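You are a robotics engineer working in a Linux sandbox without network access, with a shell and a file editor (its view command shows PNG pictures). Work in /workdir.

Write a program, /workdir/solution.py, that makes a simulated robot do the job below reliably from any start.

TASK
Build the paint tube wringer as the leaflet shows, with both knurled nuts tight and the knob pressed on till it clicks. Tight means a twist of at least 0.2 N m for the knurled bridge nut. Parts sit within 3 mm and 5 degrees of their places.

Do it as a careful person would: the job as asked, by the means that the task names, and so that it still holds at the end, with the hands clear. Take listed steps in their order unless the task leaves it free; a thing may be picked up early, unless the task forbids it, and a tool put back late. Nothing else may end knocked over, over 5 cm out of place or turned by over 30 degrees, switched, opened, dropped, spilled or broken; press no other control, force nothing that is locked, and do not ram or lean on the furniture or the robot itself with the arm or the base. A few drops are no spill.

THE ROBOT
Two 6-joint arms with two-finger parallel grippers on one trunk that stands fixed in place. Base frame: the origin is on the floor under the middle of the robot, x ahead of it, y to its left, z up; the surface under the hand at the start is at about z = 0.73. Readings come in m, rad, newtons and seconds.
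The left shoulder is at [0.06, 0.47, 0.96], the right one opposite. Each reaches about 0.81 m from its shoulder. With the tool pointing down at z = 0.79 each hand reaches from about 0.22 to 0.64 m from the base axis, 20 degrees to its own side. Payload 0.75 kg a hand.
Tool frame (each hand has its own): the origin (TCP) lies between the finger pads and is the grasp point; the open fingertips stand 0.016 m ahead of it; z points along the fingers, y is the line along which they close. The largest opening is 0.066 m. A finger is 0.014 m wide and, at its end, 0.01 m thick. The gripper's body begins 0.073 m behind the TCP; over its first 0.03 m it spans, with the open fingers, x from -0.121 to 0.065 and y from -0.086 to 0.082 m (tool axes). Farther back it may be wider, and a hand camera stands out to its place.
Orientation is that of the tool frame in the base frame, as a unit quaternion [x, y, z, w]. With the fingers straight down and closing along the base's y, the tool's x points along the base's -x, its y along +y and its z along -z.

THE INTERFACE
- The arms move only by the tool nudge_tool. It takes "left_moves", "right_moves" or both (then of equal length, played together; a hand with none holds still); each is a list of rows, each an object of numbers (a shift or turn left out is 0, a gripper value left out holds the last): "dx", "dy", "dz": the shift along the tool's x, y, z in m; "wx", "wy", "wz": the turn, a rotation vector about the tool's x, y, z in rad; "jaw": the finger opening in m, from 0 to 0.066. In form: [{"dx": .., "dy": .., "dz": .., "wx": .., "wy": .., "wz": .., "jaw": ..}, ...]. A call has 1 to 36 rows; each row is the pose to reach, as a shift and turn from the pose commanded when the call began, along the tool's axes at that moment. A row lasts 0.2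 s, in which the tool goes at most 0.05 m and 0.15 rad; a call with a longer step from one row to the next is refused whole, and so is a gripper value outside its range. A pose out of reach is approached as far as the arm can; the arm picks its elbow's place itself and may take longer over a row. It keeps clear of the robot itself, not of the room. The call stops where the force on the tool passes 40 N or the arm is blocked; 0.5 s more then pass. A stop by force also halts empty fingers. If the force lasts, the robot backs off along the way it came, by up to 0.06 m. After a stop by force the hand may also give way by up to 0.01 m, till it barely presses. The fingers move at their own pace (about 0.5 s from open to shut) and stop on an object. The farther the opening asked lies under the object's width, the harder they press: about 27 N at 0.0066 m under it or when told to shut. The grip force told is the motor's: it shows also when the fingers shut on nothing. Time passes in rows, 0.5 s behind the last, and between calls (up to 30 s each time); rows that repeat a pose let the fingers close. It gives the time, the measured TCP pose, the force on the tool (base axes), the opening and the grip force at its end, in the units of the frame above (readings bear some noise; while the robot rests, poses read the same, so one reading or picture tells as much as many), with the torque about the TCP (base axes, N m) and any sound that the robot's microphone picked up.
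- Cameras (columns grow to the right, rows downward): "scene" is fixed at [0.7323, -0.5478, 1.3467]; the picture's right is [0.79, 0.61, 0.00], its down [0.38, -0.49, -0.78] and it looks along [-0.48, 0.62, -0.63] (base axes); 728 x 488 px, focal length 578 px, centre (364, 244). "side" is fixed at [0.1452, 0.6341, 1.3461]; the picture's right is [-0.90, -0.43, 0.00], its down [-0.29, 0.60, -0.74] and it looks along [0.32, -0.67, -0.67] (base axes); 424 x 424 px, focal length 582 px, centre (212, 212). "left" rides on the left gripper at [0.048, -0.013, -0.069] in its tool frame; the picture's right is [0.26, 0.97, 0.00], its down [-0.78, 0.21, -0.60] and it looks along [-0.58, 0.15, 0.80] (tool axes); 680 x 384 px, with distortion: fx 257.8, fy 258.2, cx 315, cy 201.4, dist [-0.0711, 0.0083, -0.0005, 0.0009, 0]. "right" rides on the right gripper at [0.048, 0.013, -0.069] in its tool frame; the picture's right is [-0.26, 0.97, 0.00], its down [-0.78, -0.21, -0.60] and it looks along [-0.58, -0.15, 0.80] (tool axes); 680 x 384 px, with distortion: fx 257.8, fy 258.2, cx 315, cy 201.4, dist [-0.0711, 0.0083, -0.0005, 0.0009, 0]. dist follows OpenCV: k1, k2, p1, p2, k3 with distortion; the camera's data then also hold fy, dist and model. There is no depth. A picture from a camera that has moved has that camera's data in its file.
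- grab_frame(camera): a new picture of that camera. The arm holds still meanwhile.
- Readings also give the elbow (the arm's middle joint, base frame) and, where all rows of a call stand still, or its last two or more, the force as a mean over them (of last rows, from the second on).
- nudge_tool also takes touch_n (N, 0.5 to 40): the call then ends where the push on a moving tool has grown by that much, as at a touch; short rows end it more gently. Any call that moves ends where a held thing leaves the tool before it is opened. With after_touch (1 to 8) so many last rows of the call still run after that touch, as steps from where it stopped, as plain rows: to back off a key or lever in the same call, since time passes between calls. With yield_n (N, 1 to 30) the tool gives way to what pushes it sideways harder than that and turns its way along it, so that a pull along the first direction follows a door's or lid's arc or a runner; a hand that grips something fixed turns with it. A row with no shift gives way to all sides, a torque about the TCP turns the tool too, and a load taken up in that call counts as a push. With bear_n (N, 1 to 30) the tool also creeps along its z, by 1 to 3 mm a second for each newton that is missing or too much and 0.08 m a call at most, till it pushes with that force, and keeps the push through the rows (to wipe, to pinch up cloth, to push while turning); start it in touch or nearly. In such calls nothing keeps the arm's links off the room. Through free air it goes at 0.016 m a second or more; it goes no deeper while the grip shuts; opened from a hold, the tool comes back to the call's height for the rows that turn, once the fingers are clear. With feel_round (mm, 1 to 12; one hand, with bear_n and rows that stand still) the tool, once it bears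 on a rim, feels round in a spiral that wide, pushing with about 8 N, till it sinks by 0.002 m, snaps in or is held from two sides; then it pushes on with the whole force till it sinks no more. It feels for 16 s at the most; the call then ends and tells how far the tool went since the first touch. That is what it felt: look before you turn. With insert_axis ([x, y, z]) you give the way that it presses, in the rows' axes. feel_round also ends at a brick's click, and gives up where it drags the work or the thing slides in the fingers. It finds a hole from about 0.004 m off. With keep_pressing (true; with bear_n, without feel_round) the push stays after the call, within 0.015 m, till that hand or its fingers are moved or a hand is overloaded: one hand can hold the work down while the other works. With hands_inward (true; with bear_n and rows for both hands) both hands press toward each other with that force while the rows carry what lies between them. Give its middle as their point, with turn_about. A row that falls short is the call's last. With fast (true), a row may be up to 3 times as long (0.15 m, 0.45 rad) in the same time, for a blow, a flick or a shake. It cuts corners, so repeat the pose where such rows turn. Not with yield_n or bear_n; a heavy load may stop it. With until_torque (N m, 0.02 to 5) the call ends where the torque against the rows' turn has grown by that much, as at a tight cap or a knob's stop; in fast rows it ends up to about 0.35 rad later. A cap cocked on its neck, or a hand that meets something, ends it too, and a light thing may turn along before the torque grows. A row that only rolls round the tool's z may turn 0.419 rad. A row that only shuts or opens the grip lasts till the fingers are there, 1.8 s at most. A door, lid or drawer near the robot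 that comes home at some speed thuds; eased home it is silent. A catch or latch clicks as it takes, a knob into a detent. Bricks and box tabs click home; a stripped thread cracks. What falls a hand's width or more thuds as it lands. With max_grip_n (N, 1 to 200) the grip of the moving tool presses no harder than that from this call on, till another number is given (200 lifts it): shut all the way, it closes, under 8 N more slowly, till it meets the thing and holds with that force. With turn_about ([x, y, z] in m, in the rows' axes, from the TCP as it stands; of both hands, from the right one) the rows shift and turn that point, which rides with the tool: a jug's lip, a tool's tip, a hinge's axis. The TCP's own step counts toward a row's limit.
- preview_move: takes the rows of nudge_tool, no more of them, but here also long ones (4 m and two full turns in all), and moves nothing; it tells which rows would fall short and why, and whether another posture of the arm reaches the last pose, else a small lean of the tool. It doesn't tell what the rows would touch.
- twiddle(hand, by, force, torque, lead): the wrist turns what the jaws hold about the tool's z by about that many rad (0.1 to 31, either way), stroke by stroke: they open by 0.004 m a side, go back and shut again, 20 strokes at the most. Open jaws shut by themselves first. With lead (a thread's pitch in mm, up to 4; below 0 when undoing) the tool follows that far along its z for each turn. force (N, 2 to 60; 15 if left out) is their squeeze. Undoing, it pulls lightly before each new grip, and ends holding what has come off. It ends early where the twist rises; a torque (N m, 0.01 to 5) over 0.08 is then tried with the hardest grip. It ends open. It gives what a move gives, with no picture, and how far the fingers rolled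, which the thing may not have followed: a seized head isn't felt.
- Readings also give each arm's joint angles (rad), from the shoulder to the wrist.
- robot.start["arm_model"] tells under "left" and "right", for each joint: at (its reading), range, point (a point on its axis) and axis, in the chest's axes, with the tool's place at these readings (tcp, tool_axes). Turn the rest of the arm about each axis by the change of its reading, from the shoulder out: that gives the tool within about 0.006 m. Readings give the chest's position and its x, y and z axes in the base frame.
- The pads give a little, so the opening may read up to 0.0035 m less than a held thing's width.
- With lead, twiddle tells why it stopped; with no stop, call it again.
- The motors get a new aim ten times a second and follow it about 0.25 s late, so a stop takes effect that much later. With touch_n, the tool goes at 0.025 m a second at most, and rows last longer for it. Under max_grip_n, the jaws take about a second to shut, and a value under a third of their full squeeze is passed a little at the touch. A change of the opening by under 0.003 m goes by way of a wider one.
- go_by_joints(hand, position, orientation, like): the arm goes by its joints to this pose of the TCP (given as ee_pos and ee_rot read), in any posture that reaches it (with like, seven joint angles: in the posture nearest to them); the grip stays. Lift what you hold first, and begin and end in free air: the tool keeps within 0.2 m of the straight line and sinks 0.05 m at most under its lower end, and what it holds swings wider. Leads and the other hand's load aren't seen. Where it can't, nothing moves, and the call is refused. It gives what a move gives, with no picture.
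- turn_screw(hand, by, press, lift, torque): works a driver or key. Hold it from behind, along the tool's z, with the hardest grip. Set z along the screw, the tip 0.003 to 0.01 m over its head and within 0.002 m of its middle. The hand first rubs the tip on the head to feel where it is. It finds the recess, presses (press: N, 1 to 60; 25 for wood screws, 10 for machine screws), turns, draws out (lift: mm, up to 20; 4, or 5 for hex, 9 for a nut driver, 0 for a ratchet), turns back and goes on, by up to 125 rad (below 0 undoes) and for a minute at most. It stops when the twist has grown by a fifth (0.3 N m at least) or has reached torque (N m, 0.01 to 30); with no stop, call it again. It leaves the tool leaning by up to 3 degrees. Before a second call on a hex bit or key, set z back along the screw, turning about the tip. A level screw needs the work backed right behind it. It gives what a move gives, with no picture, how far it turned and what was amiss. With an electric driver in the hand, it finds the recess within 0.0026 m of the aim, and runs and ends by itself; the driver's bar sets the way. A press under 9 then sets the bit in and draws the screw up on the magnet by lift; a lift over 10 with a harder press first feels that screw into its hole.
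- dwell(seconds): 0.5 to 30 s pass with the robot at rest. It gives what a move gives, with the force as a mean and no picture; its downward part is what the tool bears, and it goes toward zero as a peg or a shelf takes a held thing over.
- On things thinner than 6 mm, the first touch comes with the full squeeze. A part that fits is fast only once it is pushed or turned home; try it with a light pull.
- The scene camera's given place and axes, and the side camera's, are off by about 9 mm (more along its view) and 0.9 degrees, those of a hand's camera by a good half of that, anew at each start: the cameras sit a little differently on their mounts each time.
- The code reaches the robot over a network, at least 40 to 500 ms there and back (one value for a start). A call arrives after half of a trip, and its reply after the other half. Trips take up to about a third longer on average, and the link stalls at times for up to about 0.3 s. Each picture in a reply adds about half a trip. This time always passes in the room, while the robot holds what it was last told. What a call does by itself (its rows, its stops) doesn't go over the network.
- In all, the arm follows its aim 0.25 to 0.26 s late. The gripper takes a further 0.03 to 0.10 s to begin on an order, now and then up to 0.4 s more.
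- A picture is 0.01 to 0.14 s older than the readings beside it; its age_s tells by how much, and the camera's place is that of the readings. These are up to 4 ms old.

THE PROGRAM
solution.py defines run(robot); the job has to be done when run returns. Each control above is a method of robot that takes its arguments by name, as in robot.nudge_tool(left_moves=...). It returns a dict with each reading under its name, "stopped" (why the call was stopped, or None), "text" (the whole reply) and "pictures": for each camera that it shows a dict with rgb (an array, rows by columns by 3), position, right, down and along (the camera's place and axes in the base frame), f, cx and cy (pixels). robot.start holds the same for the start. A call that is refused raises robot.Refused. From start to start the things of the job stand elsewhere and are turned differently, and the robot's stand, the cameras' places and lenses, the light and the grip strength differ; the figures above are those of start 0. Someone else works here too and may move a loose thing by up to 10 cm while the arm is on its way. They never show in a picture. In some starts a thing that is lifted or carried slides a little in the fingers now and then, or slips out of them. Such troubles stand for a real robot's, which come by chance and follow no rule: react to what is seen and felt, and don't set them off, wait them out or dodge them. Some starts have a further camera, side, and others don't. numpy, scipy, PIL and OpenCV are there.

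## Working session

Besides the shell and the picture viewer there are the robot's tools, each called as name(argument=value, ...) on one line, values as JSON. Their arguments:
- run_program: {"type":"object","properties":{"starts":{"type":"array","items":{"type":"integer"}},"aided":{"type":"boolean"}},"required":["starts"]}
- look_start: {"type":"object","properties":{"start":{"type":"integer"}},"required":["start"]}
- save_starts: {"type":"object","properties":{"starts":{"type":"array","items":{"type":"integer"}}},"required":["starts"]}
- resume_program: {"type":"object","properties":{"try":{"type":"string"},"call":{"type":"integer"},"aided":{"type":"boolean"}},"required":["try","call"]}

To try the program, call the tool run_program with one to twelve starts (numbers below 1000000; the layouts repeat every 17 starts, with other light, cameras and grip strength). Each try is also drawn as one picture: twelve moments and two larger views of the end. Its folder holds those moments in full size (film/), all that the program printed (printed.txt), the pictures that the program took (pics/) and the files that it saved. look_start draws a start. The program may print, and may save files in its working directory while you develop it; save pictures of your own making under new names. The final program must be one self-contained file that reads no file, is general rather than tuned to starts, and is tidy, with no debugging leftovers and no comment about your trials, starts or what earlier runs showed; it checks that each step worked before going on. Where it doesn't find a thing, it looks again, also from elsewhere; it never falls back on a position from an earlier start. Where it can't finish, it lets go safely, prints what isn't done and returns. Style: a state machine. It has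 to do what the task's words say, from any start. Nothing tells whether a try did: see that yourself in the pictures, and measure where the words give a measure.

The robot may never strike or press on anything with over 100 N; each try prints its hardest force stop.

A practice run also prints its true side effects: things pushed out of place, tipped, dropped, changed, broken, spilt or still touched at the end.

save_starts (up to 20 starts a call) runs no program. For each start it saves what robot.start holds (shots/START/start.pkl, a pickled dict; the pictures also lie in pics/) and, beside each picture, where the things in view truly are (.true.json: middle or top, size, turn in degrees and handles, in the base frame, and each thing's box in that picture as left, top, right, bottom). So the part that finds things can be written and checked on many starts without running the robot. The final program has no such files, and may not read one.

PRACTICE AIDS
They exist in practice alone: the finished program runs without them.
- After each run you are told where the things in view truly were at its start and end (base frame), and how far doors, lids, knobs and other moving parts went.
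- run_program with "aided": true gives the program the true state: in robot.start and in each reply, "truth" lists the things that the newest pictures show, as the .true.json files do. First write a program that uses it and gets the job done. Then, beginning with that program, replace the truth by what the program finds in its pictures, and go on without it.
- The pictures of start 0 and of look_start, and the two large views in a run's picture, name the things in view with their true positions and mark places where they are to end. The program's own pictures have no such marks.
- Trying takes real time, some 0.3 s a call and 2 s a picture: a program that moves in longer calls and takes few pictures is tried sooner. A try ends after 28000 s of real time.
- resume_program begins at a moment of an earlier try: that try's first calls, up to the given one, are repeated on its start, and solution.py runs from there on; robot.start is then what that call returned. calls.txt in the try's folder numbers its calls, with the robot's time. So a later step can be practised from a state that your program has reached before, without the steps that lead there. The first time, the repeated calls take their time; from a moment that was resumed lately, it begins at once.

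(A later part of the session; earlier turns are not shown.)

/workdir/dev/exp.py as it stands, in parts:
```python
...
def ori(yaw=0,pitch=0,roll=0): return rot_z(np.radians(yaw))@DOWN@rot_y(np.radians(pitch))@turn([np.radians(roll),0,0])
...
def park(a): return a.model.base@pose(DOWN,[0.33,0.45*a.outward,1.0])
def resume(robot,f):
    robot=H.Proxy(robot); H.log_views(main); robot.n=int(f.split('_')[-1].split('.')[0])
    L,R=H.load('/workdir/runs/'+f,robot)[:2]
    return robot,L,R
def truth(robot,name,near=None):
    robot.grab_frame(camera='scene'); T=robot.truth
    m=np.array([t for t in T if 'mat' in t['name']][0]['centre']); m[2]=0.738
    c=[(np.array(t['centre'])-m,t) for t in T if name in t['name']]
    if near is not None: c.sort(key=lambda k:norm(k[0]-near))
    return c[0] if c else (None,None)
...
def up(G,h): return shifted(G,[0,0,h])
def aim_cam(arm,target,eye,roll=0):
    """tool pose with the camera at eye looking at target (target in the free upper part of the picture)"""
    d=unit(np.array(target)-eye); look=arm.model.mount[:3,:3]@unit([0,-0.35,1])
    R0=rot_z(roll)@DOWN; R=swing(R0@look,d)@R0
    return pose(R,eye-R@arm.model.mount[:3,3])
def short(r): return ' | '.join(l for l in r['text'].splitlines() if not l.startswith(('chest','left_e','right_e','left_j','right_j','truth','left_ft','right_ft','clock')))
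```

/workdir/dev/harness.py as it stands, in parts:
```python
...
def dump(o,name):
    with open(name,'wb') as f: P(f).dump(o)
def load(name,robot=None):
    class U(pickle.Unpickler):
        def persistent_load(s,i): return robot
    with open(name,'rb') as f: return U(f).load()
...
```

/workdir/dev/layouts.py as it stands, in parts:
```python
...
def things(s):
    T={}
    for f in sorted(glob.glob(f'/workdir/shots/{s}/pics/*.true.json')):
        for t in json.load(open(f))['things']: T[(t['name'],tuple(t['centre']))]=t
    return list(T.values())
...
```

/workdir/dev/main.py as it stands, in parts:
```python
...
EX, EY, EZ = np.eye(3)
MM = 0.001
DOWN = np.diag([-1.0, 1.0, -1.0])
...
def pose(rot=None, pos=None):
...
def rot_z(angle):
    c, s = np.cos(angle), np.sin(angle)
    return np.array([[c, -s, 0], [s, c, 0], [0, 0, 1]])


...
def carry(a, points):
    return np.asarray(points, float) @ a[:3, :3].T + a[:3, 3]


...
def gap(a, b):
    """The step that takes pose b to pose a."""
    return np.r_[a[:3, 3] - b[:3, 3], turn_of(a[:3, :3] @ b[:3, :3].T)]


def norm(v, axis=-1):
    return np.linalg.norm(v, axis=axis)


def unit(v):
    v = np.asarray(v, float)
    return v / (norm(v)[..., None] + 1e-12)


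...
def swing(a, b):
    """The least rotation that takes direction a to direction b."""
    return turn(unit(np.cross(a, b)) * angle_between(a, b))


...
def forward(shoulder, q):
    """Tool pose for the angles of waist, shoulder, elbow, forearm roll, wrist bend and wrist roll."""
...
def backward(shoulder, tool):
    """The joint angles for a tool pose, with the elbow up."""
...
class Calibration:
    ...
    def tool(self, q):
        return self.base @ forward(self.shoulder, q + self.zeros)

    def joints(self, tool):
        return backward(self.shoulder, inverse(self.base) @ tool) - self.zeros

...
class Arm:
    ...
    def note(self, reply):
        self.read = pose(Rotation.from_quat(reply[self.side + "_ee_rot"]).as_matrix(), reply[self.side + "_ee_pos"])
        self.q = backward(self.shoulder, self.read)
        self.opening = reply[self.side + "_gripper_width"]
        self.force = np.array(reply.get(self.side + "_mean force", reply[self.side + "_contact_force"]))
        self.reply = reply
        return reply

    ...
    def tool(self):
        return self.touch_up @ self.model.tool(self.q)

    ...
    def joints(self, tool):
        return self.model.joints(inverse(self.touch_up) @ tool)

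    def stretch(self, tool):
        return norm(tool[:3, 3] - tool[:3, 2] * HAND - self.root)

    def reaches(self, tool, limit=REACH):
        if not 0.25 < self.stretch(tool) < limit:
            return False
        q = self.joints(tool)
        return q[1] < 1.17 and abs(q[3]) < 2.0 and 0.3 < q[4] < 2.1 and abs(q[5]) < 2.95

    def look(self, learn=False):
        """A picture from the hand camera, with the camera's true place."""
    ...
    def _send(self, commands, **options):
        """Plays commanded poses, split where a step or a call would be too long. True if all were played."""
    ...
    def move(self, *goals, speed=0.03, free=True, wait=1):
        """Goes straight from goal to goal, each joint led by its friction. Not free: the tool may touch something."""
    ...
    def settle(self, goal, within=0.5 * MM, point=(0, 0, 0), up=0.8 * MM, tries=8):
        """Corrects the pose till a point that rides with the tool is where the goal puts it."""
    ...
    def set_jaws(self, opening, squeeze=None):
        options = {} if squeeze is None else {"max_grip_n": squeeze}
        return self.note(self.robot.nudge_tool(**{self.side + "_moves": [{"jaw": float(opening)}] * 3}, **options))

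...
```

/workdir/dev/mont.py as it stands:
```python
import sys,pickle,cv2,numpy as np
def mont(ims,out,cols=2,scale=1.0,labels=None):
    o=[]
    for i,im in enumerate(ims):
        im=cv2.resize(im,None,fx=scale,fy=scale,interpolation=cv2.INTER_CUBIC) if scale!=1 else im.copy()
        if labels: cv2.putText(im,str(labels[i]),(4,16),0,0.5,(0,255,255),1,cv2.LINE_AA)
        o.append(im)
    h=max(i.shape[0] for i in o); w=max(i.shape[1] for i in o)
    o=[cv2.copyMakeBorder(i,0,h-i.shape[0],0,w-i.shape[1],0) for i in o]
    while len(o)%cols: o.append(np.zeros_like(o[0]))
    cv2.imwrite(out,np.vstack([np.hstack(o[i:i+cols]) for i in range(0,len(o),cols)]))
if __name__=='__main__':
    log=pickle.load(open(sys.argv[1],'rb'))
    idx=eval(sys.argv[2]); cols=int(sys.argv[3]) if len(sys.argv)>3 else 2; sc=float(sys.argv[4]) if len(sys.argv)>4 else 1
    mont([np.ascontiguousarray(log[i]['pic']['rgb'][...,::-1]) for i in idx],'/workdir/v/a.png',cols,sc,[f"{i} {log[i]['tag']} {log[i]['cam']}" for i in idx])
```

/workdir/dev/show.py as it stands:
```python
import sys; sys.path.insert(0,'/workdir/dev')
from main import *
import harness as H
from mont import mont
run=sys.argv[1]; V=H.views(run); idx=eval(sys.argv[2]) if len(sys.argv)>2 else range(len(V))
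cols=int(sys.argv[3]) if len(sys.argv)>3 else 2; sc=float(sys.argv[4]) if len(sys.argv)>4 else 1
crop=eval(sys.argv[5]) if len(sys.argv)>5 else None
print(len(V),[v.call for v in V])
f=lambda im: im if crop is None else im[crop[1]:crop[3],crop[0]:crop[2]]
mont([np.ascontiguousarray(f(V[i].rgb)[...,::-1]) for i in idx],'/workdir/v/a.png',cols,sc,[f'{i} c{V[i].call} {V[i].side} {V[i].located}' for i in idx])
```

View /workdir/v/a.png

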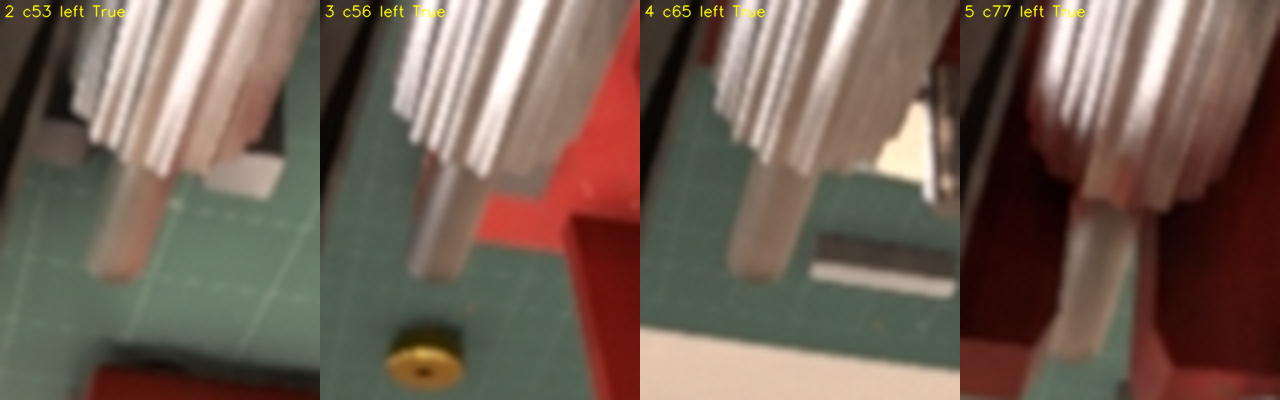

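resume_program(try="007_start3", call=111, aided=true)

```text
start 3: the program crashed; ended at 209 s after 2 calls; force stops 0; side effects: none; picture: runs/008_start3/film.png
truly, at the start (base frame, m): steel drive roller middle [0.28, 0.193, 0.753], turned 0.0 degrees; brass roller middle [0.38, 0.205, 0.753], turned 0.0 degrees; black bridge middle [0.46, 0.037, 0.745], turned 67.0 degrees; knurled bridge nut middle [0.214, -0.218, 0.745], turned -92.0 degrees; knurled bridge nut middle [0.303, -0.12, 0.745], turned 69.0 degrees; cream knob middle [0.397, -0.085, 0.749], turned -129.0 degrees; wringer frame middle [0.343, 0.03, 0.784], turned -90.0 degrees; wringer work mat middle [0.34, 0.03, 0.743], turned -90.0 degrees; wringer leaflet middle [0.637, 0.118, 0.863], turned -89.0 degrees
truly, at the end (base frame, m): steel drive roller middle [0.36, 0.017, 0.776], turned 0.0 degrees; brass roller middle [0.36, 0.03, 0.797], turned 0.0 degrees; black bridge middle [0.46, 0.037, 0.745], turned 67.0 degrees; knurled bridge nut middle [0.214, -0.218, 0.745], turned -92.0 degrees; knurled bridge nut middle [0.303, -0.12, 0.745], turned 69.0 degrees; cream knob middle [0.397, -0.085, 0.749], turned -129.0 degrees
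[ 0.02 -0.06  0.08] True
[ 0.02 -0.07  0.08] False
[ 0.02 -0.07  0.08] True
[ 0.02 -0.04  0.08] True
90 True
-90 True
0 True
180 True
Traceback (most recent call last):
  File "solution.py", line 13, in run
    c,t=truth(robot,'knob'); G=pose(ori(90),[c[0],c[1],0.020])
        ~~~~~^^^^^^^^^^^^^^
  File "/workdir/dev/exp.py", line 31, in truth
    m=np.array([t for t in T if 'mat' in t['name']][0]['centre']); m[2]=0.738
               ~~~~~~~~~~~~~~~~~~~~~~~~~~~~~~~~~~~~^^^
IndexError: list index out of range
```

```bash
cd /workdir; python3 - <<'E'
s=open('dev/exp.py').read()
a=s.index('def truth('); b=s.index('def up(')
s=s[:a]+'''import layouts,os
def MAT():
    s=int(os.getcwd().split('start')[-1])%17
    m=np.array([t for t in layouts.things(s) if 'mat' in t['name']][0]['centre']); m[2]=0.738; return m
def all_truth(robot,names):
    T={}
    for cam in ('scene','side','left','right'):
        if cam not in robot.start['pictures'] and cam=='side': continue
        robot.grab_frame(camera=cam)
        for t in robot.truth: T[(t['name'],tuple(t['centre']))]=t
        if all(any(n in k[0] for k in T) for n in names): break
    return list(T.values())
def truth(robot,name,near=None):
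    m=MAT(); c=[(np.array(t['centre'])-m,t) for t in all_truth(robot,[name]) if name in t['name']]
    if near is not None: c.sort(key=lambda k:norm(k[0]-near))
    return c[0] if c else (None,None)
def tell(robot,*names):
    m=MAT()
    print('   T',' ; '.join(f"{t['name'].split()[-1]} {((np.array(t['centre'])-m)*1e3).round().astype(int)} y{t['yaw']:.0f} t{t['tilt']}" for t in all_truth(robot,names) if any(n in t['name'] for n in names)))
'''+s[b:]
open('dev/exp.py','w').write(s)
E
```

```text
(no output)
```

resume_program(try="007_start3", call=111, aided=true)

```text
start 3: the program ran to its end; ended at 245 s after 18 calls; force stops 0; side effects: none; picture: runs/009_start3/film.png
truly, at the start (base frame, m): steel drive roller middle [0.28, 0.193, 0.753], turned 0.0 degrees; brass roller middle [0.38, 0.205, 0.753], turned 0.0 degrees; black bridge middle [0.46, 0.037, 0.745], turned 67.0 degrees; knurled bridge nut middle [0.214, -0.218, 0.745], turned -92.0 degrees; knurled bridge nut middle [0.303, -0.12, 0.745], turned 69.0 degrees; cream knob middle [0.397, -0.085, 0.749], turned -129.0 degrees; wringer frame middle [0.343, 0.03, 0.784], turned -90.0 degrees; wringer work mat middle [0.34, 0.03, 0.743], turned -90.0 degrees; wringer leaflet middle [0.637, 0.118, 0.863], turned -89.0 degrees
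truly, at the end (base frame, m): steel drive roller middle [0.36, 0.017, 0.776], turned 0.0 degrees; brass roller middle [0.36, 0.03, 0.797], turned 0.0 degrees; black bridge middle [0.46, 0.037, 0.745], turned 67.0 degrees; knurled bridge nut middle [0.214, -0.218, 0.745], turned -92.0 degrees; knurled bridge nut middle [0.303, -0.12, 0.745], turned 69.0 degrees; cream knob middle [0.454, -0.063, 0.749], turned -129.0 degrees; wringer frame middle [0.343, 0.03, 0.784], turned -90.0 degrees; wringer work mat middle [0.34, 0.03, 0.743], turned -90.0 degrees; wringer leaflet middle [0.637, 0.118, 0.863], turned -89.0 degrees
[ 0.02 -0.06  0.08] True
[ 0.02 -0.07  0.08] False
[ 0.02 -0.07  0.08] True
[ 0.02 -0.04  0.08] True
90 True
-90 True
0 True
180 True
left_contact_force: [1.8, 0.1, -0.1] | left_mean force: [0.8, -0.23, -0.36] | left_gripper_width: 0.0343 | left_gripper_force: 0.1 | right_contact_force: [-0.4, 0.8, 0.4] | right_mean force: [-0.01, 0.0, 0.98] | right_gripper_width: 0.0 | right_gripper_force: 17.7 | right joints allow a turn about the tool's z of: [3.665, -2.269]
   T knob [114 -93  11] y-129 t0
False [ 0.77  0.5   2.07  2.37  1.3  -2.71]
False [-0.83  0.47  2.21 -2.42  1.3  -0.36] [-0.03  0.01  0.22]
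True [-0.73  0.31  2.11 -1.91  1.   -1.  ] [-0.03  0.02  0.23]
calls 129
```

```bash
cd /workdir; cat >> dev/exp.py <<'E'
def best_roll(arm,f):
    c=[(np.abs(arm.joints(G)[[3,5]]).sum(),G) for G in map(f,np.radians(np.arange(-180,180,15))) if arm.reaches(G)]
    return min(c,key=lambda k:k[0])[1] if c else None
def see(arm,target,eye):
    G=best_roll(arm,lambda r:aim_cam(arm,target,np.array(eye),r))
    if G is None: print('no view'); return
    arm.move(G,wait=2); return arm.look()
def tpick(robot,arm,name,R,z=0.020,near=None,jaw=0.066,squeeze=None,off=(0,0,0)):
    c,t=truth(robot,name,near); arm.set_jaws(jaw)
    for i in range(3):
        G=pose(R,np.array([c[0],c[1],z])+off); arm.move(up(G,0.12)); arm.move(up(G,0.04)); arm.look()
        c2,t=truth(robot,name,c)
        if norm(c2-c)<0.002: break
        c=c2; arm.move(up(G,0.12))
    arm.settle(up(G,0.035),0.8*MM); arm.move(G,speed=0.01); e=gap(arm.tool,G)[:3]*1e3
    r=arm.set_jaws(0.0,squeeze); print('pick',name,c*1e3,'err',e,arm.opening,r[arm.side+'_gripper_force']); arm.look(); arm.move(up(G,0.12),speed=0.015); arm.look(); tell(robot,name); print('   tool',arm.tool[:3,3]*1e3)
    return G
def show_under(robot,A,B):
    o=A.outward; p=np.array([-0.0,0.03*o,0.25]); z=unit([0.35,-o,-0.25])
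    S=best_roll(A,lambda r:pose(swing(-EZ,z)@rot_z(r)@DOWN,p)); A.move(up(A.tool,0.08),S)
    tip=carry(S,[0,0,0.018])
    for d in ([0.0,-0.13*o,0.03],[0.05,-0.12*o,-0.01],[-0.06,-0.11*o,0.03]): see(B,tip,tip+d)
    B.move(park(B))
E
cat > solution.py <<'E'
import sys; sys.path.insert(0,'/workdir/dev')
from exp import *
def run(robot):
    robot,L,R=resume(robot,'007_start3/state_111.pkl')
    L.move(park(L))
    G=tpick(robot,R,'knob',ori(90))
    show_under(robot,R,L)
    G=pose(ori(90),[-0.05,-0.09,0.020]); R.move(up(G,0.12),up(G,0.02)); R.move(G,speed=0.008,free=False); R.set_jaws(0.066); R.move(up(G,0.12))
    for eye in ([0.02,-0.14,0.13],[0.09,-0.12,0.11],[0.02,-0.085,0.16]): see(R,[0.02,-0.06,0.038],eye)
    R.move(up(R.tool,0.1))
    G=tpick(robot,R,'nut',ori(90),near=[-0.037,-0.15,0],jaw=0.05)
    show_under(robot,R,L)
    R.move(pose(ori(90),[0.036,-0.041,0.2]))
    H.dump((L,R),f'state_{robot.n}.pkl'); print('calls',robot.n)
E
```

```text
(no output)
```

resume_program(try="007_start3", call=111, aided=true)

```text
start 3: the program crashed; ended at 233 s after 19 calls; force stops 0; side effects: wr knob is still touched; picture: runs/010_start3/film.png
truly, at the start (base frame, m): steel drive roller middle [0.28, 0.193, 0.753], turned 0.0 degrees; brass roller middle [0.38, 0.205, 0.753], turned 0.0 degrees; black bridge middle [0.46, 0.037, 0.745], turned 67.0 degrees; knurled bridge nut middle [0.214, -0.218, 0.745], turned -92.0 degrees; knurled bridge nut middle [0.303, -0.12, 0.745], turned 69.0 degrees; cream knob middle [0.397, -0.085, 0.749], turned -129.0 degrees; wringer frame middle [0.343, 0.03, 0.784], turned -90.0 degrees; wringer work mat middle [0.34, 0.03, 0.743], turned -90.0 degrees; wringer leaflet middle [0.637, 0.118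, 0.863], turned -89.0 degrees
truly, at the end (base frame, m): steel drive roller middle [0.36, 0.017, 0.776], turned 0.0 degrees; brass roller middle [0.36, 0.03, 0.797], turned 0.0 degrees; black bridge middle [0.46, 0.037, 0.745], turned 67.0 degrees; knurled bridge nut middle [0.214, -0.218, 0.745], turned -92.0 degrees; knurled bridge nut middle [0.303, -0.12, 0.745], turned 69.0 degrees; cream knob middle [0.453, -0.061, 0.868], turned -129.0 degrees; wringer frame middle [0.343, 0.03, 0.784], turned -90.0 degrees; wringer work mat middle [0.34, 0.03, 0.743], turned -90.0 degrees; wringer leaflet middle [0.637, 0.118, 0.863], turned -89.0 degrees
pick knob [114. -93.  11.] err [ 0.39  0.06 -0.42] 0.0382 23.2
   T knob [113 -91 130] y-129 t1
   tool [112.13 -93.13 135.8 ]
Traceback (most recent call last):
  File "solution.py", line 7, in run
    show_under(robot,R,L)
    ~~~~~~~~~~^^^^^^^^^^^
  File "/workdir/dev/exp.py", line 74, in show_under
    S=best_roll(A,lambda r:pose(swing(-EZ,z)@rot_z(r)@DOWN,p)); A.move(up(A.tool,0.08),S)
                                                                ~~~~~~^^^^^^^^^^^^^^^^^^^
  File "/workdir/dev/main.py", line 559, in move
    route += self._route(route[-1], self.joints(goal), speed)
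                                    ~~~~~~~~~~~^^^^^^
  File "/workdir/dev/main.py", line 489, in joints
    return self.model.joints(inverse(self.touch_up) @ tool)
                             ~~~~~~~~~~~~~~~~~~~~~~~^~~~~~
ValueError: matmul: Input operand 1 does not have enough dimensions (has 0, gufunc core with signature (n?,k),(k,m?)->(n?,m?) requires 1)
```

```bash
cd /workdir; sed -i 's/z=unit(\[0.35,-o,-0.25\])/z=unit([0.3,-o,-0.45])/' dev/exp.py; cat > /tmp/t.py <<'E'
import sys; sys.path.insert(0,'/workdir/dev')
from exp import *
L,R=H.load('/workdir/runs/007_start3/state_111.pkl')
A,B=R,L;o=-1
for z in ([0.3,1,-0.45],[0.6,1,-0.3],[0.3,1,-0.7]):
  p=np.array([0,-0.03,0.25]);z=unit(z)
  G=pose(swing(-EZ,z)@DOWN,p);print(A.joints(G),A.stretch(G))
  tip=p+z*0.018
  for d in ([0.0,-0.13*o,0.03],[0.05,-0.12*o,-0.01],[-0.06,-0.11*o,0.03],[0.07,0.11,0.02]):
    G=best_roll(B,lambda r:aim_cam(B,tip,tip+d,r)); print('  ',None if G is None else (B.joints(G),G[:3,3],G[:3,2]))
E
python3 /tmp/t.py
```

```text
[ 0.91  0.22  1.97  2.1   0.34 -0.94] 0.3823023260680095
   (array([-0.6 ,  0.51,  2.02, -1.97,  1.32,  0.04]), array([0.02, 0.04, 0.22]), array([-0.09, -0.99,  0.06]))
   (array([-0.59,  0.92,  1.43, -1.78,  1.76,  0.02]), array([0.04, 0.02, 0.21]), array([-0.5 , -0.8 ,  0.33]))
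   (array([-1.23,  0.04,  2.1 ,  1.9 ,  0.33, -0.87]), array([-0.04,  0.01,  0.27]), array([ 0.61, -0.67, -0.42]))
   (array([-0.57,  0.96,  1.02, -1.45,  1.78,  0.03]), array([0.05, 0.01, 0.23]), array([-0.72, -0.69,  0.03]))
[ 1.04  0.23  2.07 -3.07  0.45 -2.12] 0.3578521000122802
   (array([-0.6 ,  0.51,  2.  , -1.96,  1.31,  0.02]), array([0.02, 0.04, 0.23]), array([-0.09, -0.99,  0.06]))
   (array([-0.59,  0.92,  1.41, -1.78,  1.76,  0.  ]), array([0.04, 0.02, 0.21]), array([-0.5 , -0.8 ,  0.33]))
   (array([-1.22,  0.04,  2.08,  1.89,  0.32, -0.85]), array([-0.03,  0.  ,  0.28]), array([ 0.61, -0.67, -0.42]))
   (array([-0.57,  0.97,  0.99, -1.45,  1.78,  0.01]), array([0.06, 0.01, 0.23]), array([-0.72, -0.69,  0.03]))
[ 0.93  0.21  1.86  1.19  0.27 -0.03] 0.40803865062153677
   (array([-0.61,  0.52,  2.02, -1.97,  1.32,  0.05]), array([0.02, 0.04, 0.22]), array([-0.09, -0.99,  0.06]))
   (array([-0.59,  0.93,  1.43, -1.78,  1.76,  0.02]), array([0.04, 0.02, 0.21]), array([-0.5 , -0.8 ,  0.33]))
   (array([-1.23,  0.05,  2.1 ,  1.92,  0.33, -0.89]), array([-0.04,  0.  ,  0.27]), array([ 0.61, -0.67, -0.42]))
   (array([-0.58,  0.97,  1.02, -1.45,  1.78,  0.04]), array([0.05, 0.01, 0.23]), array([-0.72, -0.69,  0.03]))
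```

```bash
cd /workdir; python3 - <<'E'
s=open('dev/exp.py').read()
s=s.replace("p=np.array([-0.0,0.03*o,0.25]); z=unit([0.3,-o,-0.45])","p=np.array([0.04,0.03*o,0.28]); z=unit([-0.1,-o,-1])")
s=s.replace("([0.0,-0.13*o,0.03],[0.05,-0.12*o,-0.01],[-0.06,-0.11*o,0.03])","([-0.02,-0.14*o,-0.03],[-0.03,-0.12*o,-0.07],[-0.08,-0.10*o,-0.05])")
open('dev/exp.py','w').write(s)
E
cat > /tmp/t.py <<'E'
import sys; sys.path.insert(0,'/workdir/dev')
from exp import *
L,R=H.load('/workdir/runs/007_start3/state_111.pkl')
A,B=R,L;o=-1
p=np.array([0.04,0.03*o,0.28]); z=unit([-0.1,-o,-1])
G=best_roll(A,lambda r:pose(swing(-EZ,z)@rot_z(r)@DOWN,p));print(A.joints(G),A.stretch(G))
tip=p+z*0.018
for d in ([-0.02,-0.14*o,-0.03],[-0.03,-0.12*o,-0.07],[-0.08,-0.10*o,-0.05]):
    G=best_roll(B,lambda r:aim_cam(B,tip,tip+d,r)); print('  ',None if G is None else (B.joints(G),G[:3,3],G[:3,2]))
E
python3 /tmp/t.py
```

```text
[ 0.77  0.39  1.37  0.77  0.93 -0.02] 0.5045514290262111
   (array([-0.54,  0.67,  1.79, -1.98,  1.55,  0.97]), array([0.06, 0.04, 0.25]), array([-0.15, -0.95,  0.29]))
   None
   None
```

```bash
cd /workdir; python3 - <<'E'
s=open('dev/exp.py').read()
s=s.replace("p=np.array([0.04,0.03*o,0.28]); z=unit([-0.1,-o,-1])","p=np.array([0.06,0.03*o,0.28]); z=unit([0.0,-o,-0.5])")
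s=s.replace("([-0.02,-0.14*o,-0.03],[-0.03,-0.12*o,-0.07],[-0.08,-0.10*o,-0.05])","([0.0,-0.14*o,-0.01],[0.02,-0.13*o,-0.04],[-0.04,-0.12*o,-0.0])")
open('dev/exp.py','w').write(s)
E
sed -i 's/p=np.array.*/p=np.array([0.06,0.03*o,0.28]); z=unit([0.0,-o,-0.5])/; s/for d in .*/for d in ([0.0,-0.14*o,-0.01],[0.02,-0.13*o,-0.04],[-0.04,-0.12*o,-0.0]):/' /tmp/t.py; python3 /tmp/t.py
```

```text
[ 0.7   0.37  1.58  1.32  0.75 -0.06] 0.466061716747425
   (array([-0.52,  0.74,  1.66, -1.94,  1.56,  0.31]), array([0.08, 0.04, 0.24]), array([-0.19, -0.94,  0.3 ]))
   (array([-0.54,  0.97,  1.32, -1.95,  1.77,  0.4 ]), array([0.09, 0.03, 0.24]), array([-0.36, -0.81,  0.45]))
   (array([-0.56,  0.46,  1.87, -1.97,  1.18,  0.96]), array([0.08, 0.04, 0.27]), array([ 0.02, -1.  ,  0.05]))
```

resume_program(try="007_start3", call=111, aided=true)

```text
start 3: the program ran to its end; ended at 375 s after 71 calls; force stops 0; side effects: wr nut1 is still touched; picture: runs/011_start3/film.png
truly, at the start (base frame, m): steel drive roller middle [0.28, 0.193, 0.753], turned 0.0 degrees; brass roller middle [0.38, 0.205, 0.753], turned 0.0 degrees; black bridge middle [0.46, 0.037, 0.745], turned 67.0 degrees; knurled bridge nut middle [0.214, -0.218, 0.745], turned -92.0 degrees; knurled bridge nut middle [0.303, -0.12, 0.745], turned 69.0 degrees; cream knob middle [0.397, -0.085, 0.749], turned -129.0 degrees; wringer frame middle [0.343, 0.03, 0.784], turned -90.0 degrees; wringer work mat middle [0.34, 0.03, 0.743], turned -90.0 degrees; wringer leaflet middle [0.637, 0.118, 0.863], turned -89.0 degrees
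truly, at the end (base frame, m): steel drive roller middle [0.36, 0.017, 0.776], turned 0.0 degrees; brass roller middle [0.36, 0.03, 0.797], turned 0.0 degrees; black bridge middle [0.46, 0.037, 0.745], turned 67.0 degrees; knurled bridge nut middle [0.214, -0.218, 0.745], turned -92.0 degrees; knurled bridge nut middle [0.377, -0.012, 0.922], turned 69.0 degrees; cream knob middle [0.29, -0.061, 0.749], turned -127.0 degrees; wringer frame middle [0.343, 0.03, 0.784], turned -90.0 degrees; wringer work mat middle [0.34, 0.03, 0.743], turned -90.0 degrees; wringer leaflet middle [0.637, 0.118, 0.863], turned -89.0 degrees
pick knob [114. -93.  11.] err [1.84 1.22 3.09] 0.0381 23.2
   T knob [114 -94 129] y-128 t2
   tool [113.73 -94.   138.7 ]
pick nut [ -37. -150.    7.] err [-0.35 -0.25  0.12] 0.0262 22.8
   T nut [-126 -248    7] y-92 t0 ; nut [ -37 -150  127] y69 t0
   tool [ -38.01 -151.18  140.02]
calls 182
```

```bash
cd /workdir; python3 dev/show.py 011_start3 "[2,3,4,6,7,8,11,12,13,14]" 2 1
```

```text
16 [117, 122, 130, 132, 137, 139, 141, 149, 151, 153, 159, 168, 170, 175, 177, 179]
```

View /workdir/v/a.png

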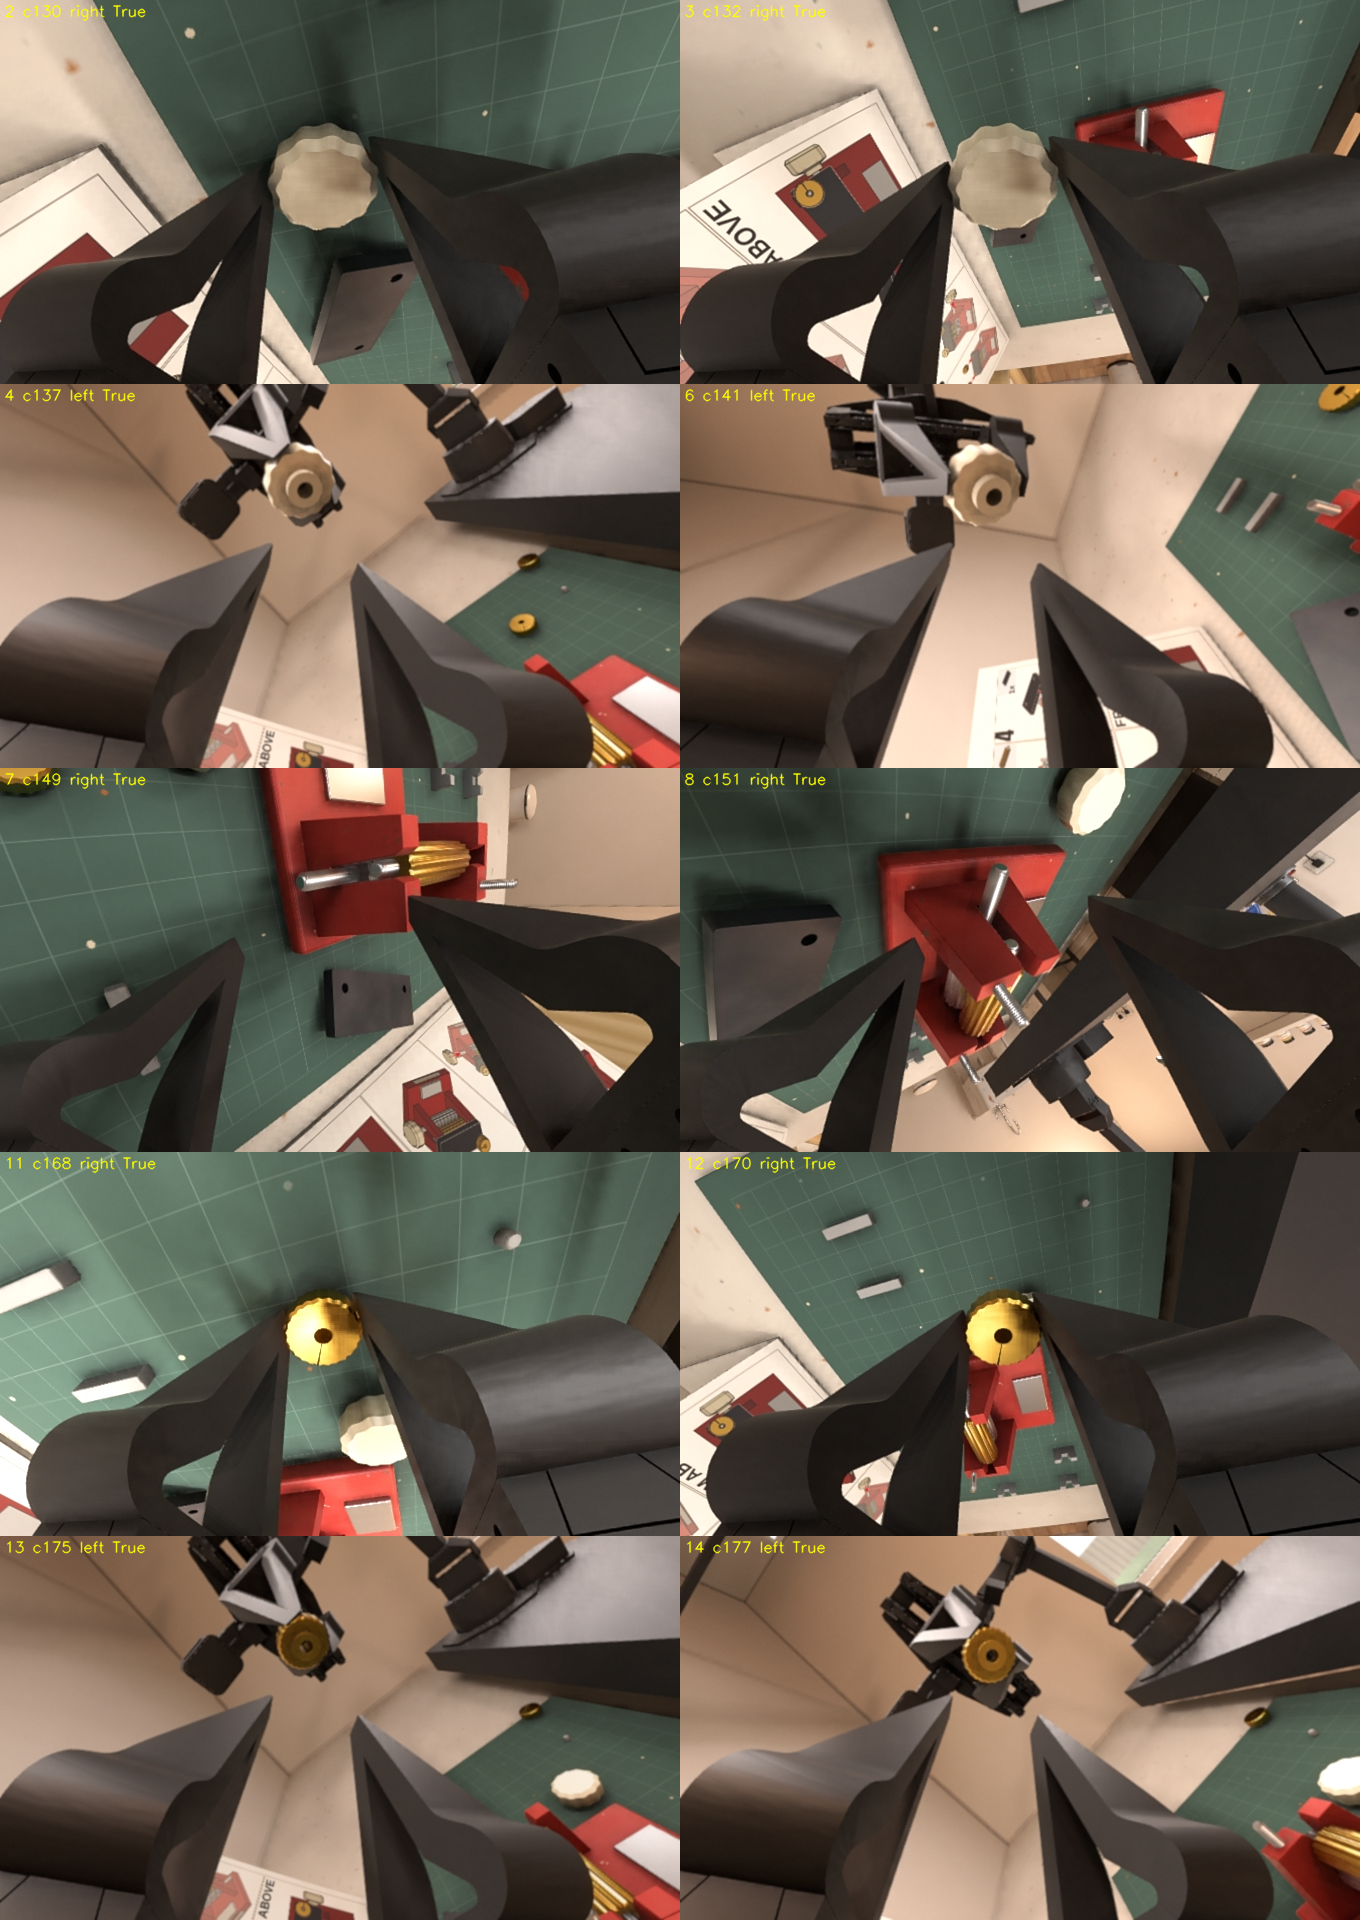

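```bash
cd /workdir; cat > solution.py <<'E'
import sys; sys.path.insert(0,'/workdir/dev')
from exp import *
def run(robot):
    robot,L,R=resume(robot,'011_start3/state_182.pkl')
    G=pose(ori(90),[0.035,-0.042,0.118])
    R.move(up(G,0.02)); R.look(); R.settle(G,0.5*MM); R.look(); print(R.tool[:3,3]*1e3); tell(robot,'nut')
    for z in (0.113,0.109,0.105):
        R.move(up(G,z-0.118),speed=0.003,free=False); print(z,R.tool[:3,3]*1e3,R.force,'sound' in R.reply['text']); tell(robot,'nut','frame')
    R.look()
    H.dump((L,R),f'state_{robot.n}.pkl'); print('calls',robot.n)
    for i in range(2):
        r=R.note(robot.twiddle(hand='right',by=12,force=15,lead=1.0,torque=0.3)); print(short(r)); print(R.tool[:3,3]*1e3); tell(robot,'nut','frame'); R.look()
E
```

```text
(no output)
```

resume_program(try="011_start3", call=182, aided=true)

```text
start 3: the program ran to its end; ended at 467 s after 22 calls; force stops 0; side effects: none; picture: runs/012_start3/film.png
truly, at the start (base frame, m): steel drive roller middle [0.28, 0.193, 0.753], turned 0.0 degrees; brass roller middle [0.38, 0.205, 0.753], turned 0.0 degrees; black bridge middle [0.46, 0.037, 0.745], turned 67.0 degrees; knurled bridge nut middle [0.214, -0.218, 0.745], turned -92.0 degrees; knurled bridge nut middle [0.303, -0.12, 0.745], turned 69.0 degrees; cream knob middle [0.397, -0.085, 0.749], turned -129.0 degrees; wringer frame middle [0.343, 0.03, 0.784], turned -90.0 degrees; wringer work mat middle [0.34, 0.03, 0.743], turned -90.0 degrees; wringer leaflet middle [0.637, 0.118, 0.863], turned -89.0 degrees
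truly, at the end (base frame, m): steel drive roller middle [0.36, 0.017, 0.776], turned 0.0 degrees; brass roller middle [0.36, 0.03, 0.797], turned 0.0 degrees; black bridge middle [0.46, 0.037, 0.745], turned 67.0 degrees; knurled bridge nut middle [0.214, -0.218, 0.745], turned -92.0 degrees; knurled bridge nut middle [0.377, -0.01, 0.833], turned 18.0 degrees; cream knob middle [0.29, -0.06, 0.749], turned -127.0 degrees; wringer frame middle [0.343, 0.03, 0.784], turned -90.0 degrees; wringer work mat middle [0.34, 0.03, 0.743], turned -90.0 degrees; wringer leaflet middle [0.637, 0.118, 0.863], turned -89.0 degrees
[ 34.75 -42.46 117.07]
   T nut [-126 -248    7] y-92 t0 ; nut [ 35 -42 105] y70 t0
0.113 [ 34.95 -40.99 112.61] [0.2 0.7 0.3] False
   T nut [-126 -248    7] y-92 t0 ; nut [ 36 -41 100] y70 t1 ; frame [ 3  0 46] y-90 t0
0.109 [ 36.33 -40.97 110.1 ] [-0.3  1.4  0.4] False
   T nut [-126 -248    7] y-92 t0 ; nut [ 37 -40  98] y71 t1 ; frame [ 3  0 46] y-90 t0
0.105 [ 36.29 -40.97 108.37] [-0.9 -0.9  4.8] False
   T nut [-126 -248    7] y-92 t0 ; nut [ 37 -40  96] y72 t0 ; frame [ 3  0 46] y-90 t0
calls 198
left_contact_force: [-0.2, -0.1, -0.4] | left_mean force: [0.08, -0.04, -0.09] | left_gripper_width: 0.0343 | left_gripper_force: 0.2 | right_contact_force: [0.9, 0.7, 0.5] | right_mean force: [0.16, 0.21, 0.41] | right_gripper_width: 0.0 | right_gripper_force: 17.0 | fingers rolled: 7.173 | strokes: 6 | stopped: the grip shut on nothing
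[ 39.84 -36.1  121.79]
   T nut [-126 -248    7] y-92 t0 ; nut [ 37 -40  95] y18 t0 ; frame [ 3  0 46] y-90 t0
left_contact_force: [0.2, -0.8, -0.2] | left_mean force: [-0.03, 0.09, -0.11] | left_gripper_width: 0.0343 | left_gripper_force: 0.1 | right_contact_force: [0.0, -0.2, 0.5] | right_mean force: [0.2, 0.46, 0.49] | right_gripper_width: 0.0 | right_gripper_force: 16.3 | fingers rolled: 0.0 | strokes: 0 | stopped: the jaws are shut, and hold nothing
[ 40.01 -36.24 121.58]
   T nut [-126 -248    7] y-92 t0 ; nut [ 37 -40  95] y18 t0 ; frame [ 3  0 46] y-90 t0
```

```bash
cd /workdir; cat > solution.py <<'E'
import sys; sys.path.insert(0,'/workdir/dev')
from exp import *
def roll(a,q5,jaw=None,**o):
    qc=backward(a.shoulder,a.command); d=q5-qc[5]; n=int(abs(d)/0.41)+1
    rows=[{'wz':float(d*(k+1)/n)} for k in range(n)]
    if jaw: rows=[{'jaw':jaw[0]}]+rows+[dict(rows[-1]),dict(rows[-1],jaw=jaw[1]),dict(rows[-1])]
    r=a.note(a.robot.nudge_tool(**{a.side+'_moves':rows},**o))
    qc[5]=a.q[5] if r['stopped'] else q5; a.command=forward(a.shoulder,qc); a.aim=np.r_[a.aim[:5],qc[5]]
    return r
def run(robot):
    robot,L,R=resume(robot,'012_start3/state_198.pkl')
    for i in range(22):
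        r=roll(R,-2.7,(0.036,0.0)); p=R.tool[:3,3]*1e3; w=R.opening
        r=roll(R,2.7,until_torque=0.3); c,t=truth(robot,'nut',[0.036,-0.041,0.09])
        print(i,p,round(w,4),R.tool[:3,3]*1e3,round(R.q[5],2),R.force,r['right_ft_torque'],r['stopped'],c*1e3,t['yaw'])
        if r['stopped']: print(short(r)); tell(robot,'frame'); break
        if i%3==2:
            R.set_jaws(0.036); G=R.model.tool(R.aim); G[:3,3]=[0.0365,-0.0405,c[2]+0.011]; R.settle(G,0.8*MM)
    R.look()
    H.dump((L,R),f'state_{robot.n}.pkl'); print('calls',robot.n)
E
```

```text
(no output)
```

resume_program(try="012_start3", call=198, aided=true)

```text
start 3: the program ran to its end; ended at 477 s after 37 calls; force stops 0; side effects: none; picture: runs/013_start3/film.png
truly, at the start (base frame, m): steel drive roller middle [0.28, 0.193, 0.753], turned 0.0 degrees; brass roller middle [0.38, 0.205, 0.753], turned 0.0 degrees; black bridge middle [0.46, 0.037, 0.745], turned 67.0 degrees; knurled bridge nut middle [0.214, -0.218, 0.745], turned -92.0 degrees; knurled bridge nut middle [0.303, -0.12, 0.745], turned 69.0 degrees; cream knob middle [0.397, -0.085, 0.749], turned -129.0 degrees; wringer frame middle [0.343, 0.03, 0.784], turned -90.0 degrees; wringer work mat middle [0.34, 0.03, 0.743], turned -90.0 degrees; wringer leaflet middle [0.637, 0.118, 0.863], turned -89.0 degrees
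truly, at the end (base frame, m): steel drive roller middle [0.367, 0.019, 0.776], turned 4.0 degrees; brass roller middle [0.366, 0.031, 0.797], turned 4.0 degrees; black bridge middle [0.46, 0.038, 0.745], turned 67.0 degrees; knurled bridge nut middle [0.214, -0.218, 0.745], turned -92.0 degrees; knurled bridge nut middle [0.386, -0.007, 0.828], turned 82.0 degrees; cream knob middle [0.291, -0.06, 0.749], turned -127.0 degrees; wringer frame middle [0.348, 0.03, 0.784], turned -86.0 degrees; wringer work mat middle [0.34, 0.03, 0.743], turned -90.0 degrees; wringer leaflet middle [0.637, 0.118, 0.863], turned -89.0 degrees
0 [ 34.02 -41.31 101.85] 0.026 [ 34.45 -44.93 101.17] 2.69 [-3.2 -3.7 -0.8] [0.08, -0.22, 0.08] None [ 35. -43.  95.] 126.0
1 [ 35.61 -42.4  100.87] 0.0261 [ 34.52 -42.61 100.39] 2.69 [-2.3 -2.3 -0.1] [0.08, -0.13, 0.0] None [ 35. -43.  94.] -176.0
2 [ 34.92 -42.61 100.4 ] 0.0265 [ 34.53 -42.42  99.91] 2.69 [-0.6 -0.7 -0.5] [0.08, 0.04, 0.06] None [ 35. -43.  93.] -123.0
3 [ 38.79 -40.48 104.36] 0.0264 [ 38.3  -40.58 102.98] 2.69 [-0.9 -1.9 -0.7] [0.15, -0.03, 0.04] None [ 39. -42.  93.] -54.0
4 [ 39.3  -41.27 102.8 ] 0.0266 [ 38.2  -41.29 102.  ] 2.69 [-2.2 -3.3 -0.7] [0.04, -0.06, 0.07] None [ 39. -42.  92.] 5.0
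5 [ 38.8  -41.48 101.1 ] 0.0262 [ 38.39 -40.78 100.49] 2.69 [0.9 1.9 3.9] [-0.05, 0.05, 0.04] None [ 39. -42.  91.] 59.0
6 [ 39.09 -41.56 104.45] 0.0264 [ 37.23 -42.19 104.2 ] 2.69 [ 1.3 -0.2  0.9] [-0.12, 0.04, 0.08] None [ 38. -44.  90.] 111.0
7 [ 39.57 -42.07 106.13] 0.0259 [ 50.83 -57.59 106.29] -0.77 [-1.9 -2.5  0. ] [0.06, 0.0, -0.01] stopped in row 6 (right hand): the held thing left the tool; the commanded pose is now the measured one [ 46. -37.  90.] 82.0
left_contact_force: [-0.3, 0.9, 0.3] | left_gripper_width: 0.0341 | left_gripper_force: 0.1 | right_contact_force: [-1.9, -2.5, 0.0] | right_gripper_width: 0.0 | right_gripper_force: 16.2 | right joints allow a turn about the tool's z of: [3.84, -2.269] | stopped in row 6 (right hand): the held thing left the tool; the commanded pose is now the measured one
   T frame [ 8  0 46] y-86 t0
calls 235
```

```bash
cd /workdir; ls runs/013_start3/film; tail -12 runs/013_start3/replies.txt | grep nudge | cut -c1-60,330-900 | tail -3;  python3 - <<'E'
import sys,glob,cv2; sys.path.insert(0,'dev')
from mont import mont
f=sorted(glob.glob('runs/013_start3/pics/*scene.png'))[-3:]; print(f)
g=sorted(glob.glob('runs/013_start3/pics/*right.png'))[-1:]
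mont([cv2.resize(cv2.imread(k)[100:300,200:500],None,fx=2,fy=2,interpolation=cv2.INTER_CUBIC) for k in f]+[cv2.imread(k) for k in g],'v/a.png',2)
E
```

```text
00_367s.png
01_387s.png
02_397s.png
03_407s.png
04_416s.png
05_428s.png
06_437s.png
07_447s.png
08_468s.png
09_476s.png
10_477s.png
11_477s.png
229 nudge_tool {'right_moves': 14, 'until_torque': 0.3} cloc068, -0.045, 1.312, 0.061] | right_ee_pos: [0.3749, -0.0072, 0.8428] | right_ee_rot: [0.764, 0.645, 0.012, -0.019] | right_contact_force: [1.3, -0.2, 0.9] | right_ft_torque: [-0.12, 0.04, 0.08] | right_gripper_width: 0.0264 | right_gripper_force: 23.1 | right_joint angles: [0.962, 0.836, 0.0, 0.988, 0.033, 1.285, 2.693]
231 nudge_tool {'right_moves': 18} clock: 473.2 | left_ee_po.288, 0.0, 2.068, -0.045, 1.312, 0.061] | right_ee_pos: [0.3773, -0.0071, 0.8448] | right_ee_rot: [0.968, 0.249, 0.005, -0.026] | right_contact_force: [0.6, 1.2, 0.2] | right_mean force: [1.54, 2.3, -0.58] | right_ft_torque: [0.04, 0.02, 0.0] | right_gripper_width: 0.0259 | right_gripper_force: 22.7 | right_joint angles: [0.958, 0.834, 0.0, 0.984, 0.033, 1.283, -2.695]
232 nudge_tool {'right_moves': 14, 'until_torque': 0.3} cloc068, -0.045, 1.312, 0.061] | right_ee_pos: [0.3886, -0.0227, 0.8447] | right_ee_rot: [0.751, -0.661, -0.01, -0.008] | right_contact_force: [-1.9, -2.5, 0.0] | right_ft_torque: [0.06, 0.0, -0.01] | right_gripper_width: 0.0 | right_gripper_force: 16.2 | right_joint angles: [0.93, 0.829, 0.0, 0.991, 0.017, 1.306, -0.773] | stopped in row 6 (right hand): the held thing left the tool; the commanded pose is now the measured one
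['runs/013_start3/pics/272_scene.png', 'runs/013_start3/pics/275_scene.png', 'runs/013_start3/pics/276_scene.png']
```

View /workdir/v/a.png

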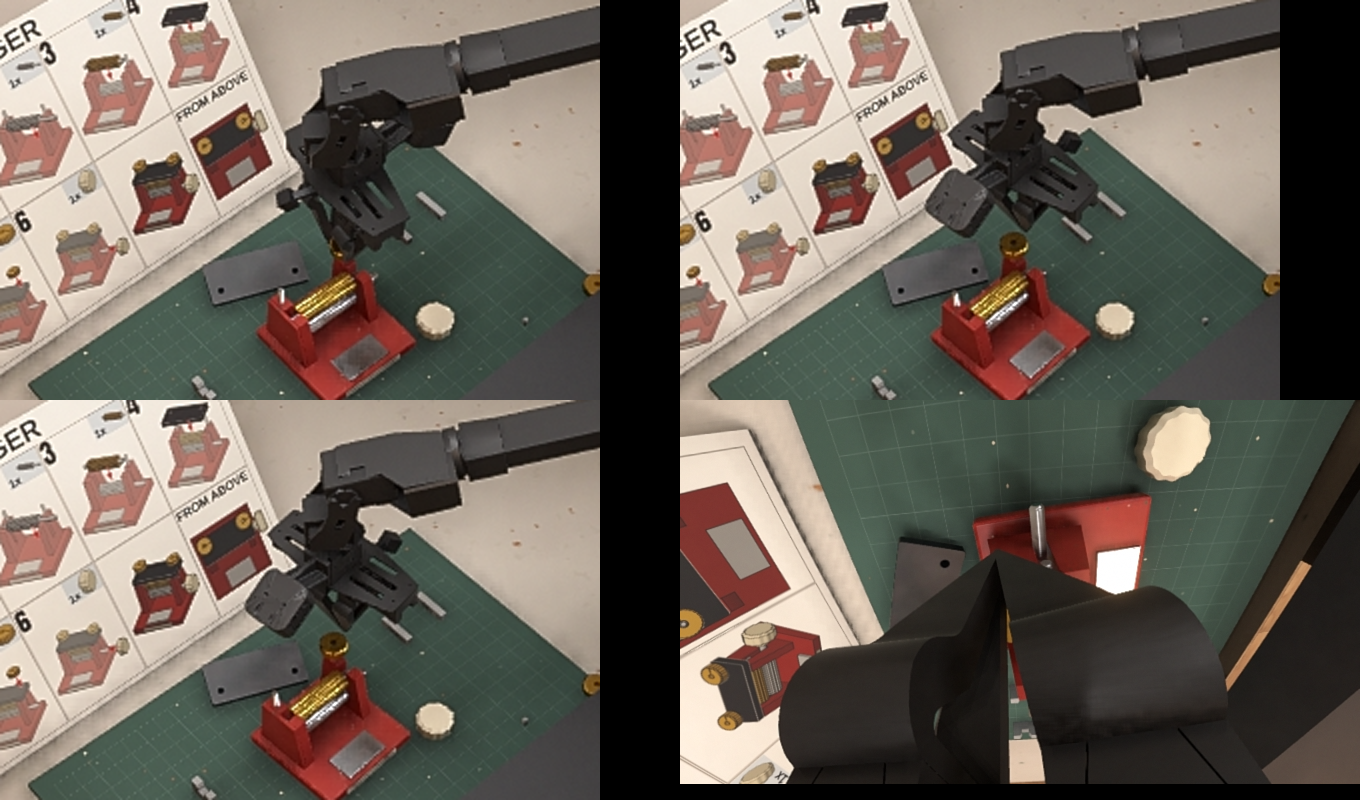

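```bash
cd /workdir; cat > solution.py <<'E'
import sys; sys.path.insert(0,'/workdir/dev')
from exp import *
import pickle
def run(robot):
    robot,L,R=resume(robot,'006_start13/state_45.pkl')
    a=L; G=pose(ori(-90),[0.0,0.0,0.16]); a.move(G); log=[]
    print({k:v for k,v in a.reply.items() if k.startswith('left')})
    qc=backward(a.shoulder,a.command)
    def go(tag,qs):
        a._send([forward(a.shoulder,q) for q in qs]); log.append((tag,a.reply['clock'],qs[-1].copy(),a.q.copy(),np.array(a.reply['left_joint angles']),a.force.copy(),a.read.copy()))
    d=np.array([1,1,1,1,1,1])*1e-3
    # staircase up and down on all joints, 2 mrad per call
    for way,n in ((1,24),(-1,24),(1,20)):
        for i in range(n):
            qc=qc+way*2*d; go('stair',[qc])
    for i in range(8): go('hold',[qc]*5)
    # ramps of several speeds
    for sp in (2,5,15):
        for way in (-1,1):
            qs=[qc+way*d*sp*(k+1) for k in range(60//sp)]; qc=qs[-1]; go(f'ramp{sp}',qs); go('hold',[qc]*2)
    # jumps
    for way in (-1,1,-1,1):
        qc=qc+way*d*30; go('jump',[qc]); go('hold',[qc]*2)
    # dither
    for amp in (10,20):
        for way in (-1,1):
            qc=qc+way*d*40; go('jump',[qc])
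            go(f'dither{amp}',[qc+d*amp*(-1)**(k//2)*(1-k/20) for k in range(21)]); go('hold',[qc]*2)
    pickle.dump(log,open('id.pkl','wb'))
E
```

```text
(no output)
```

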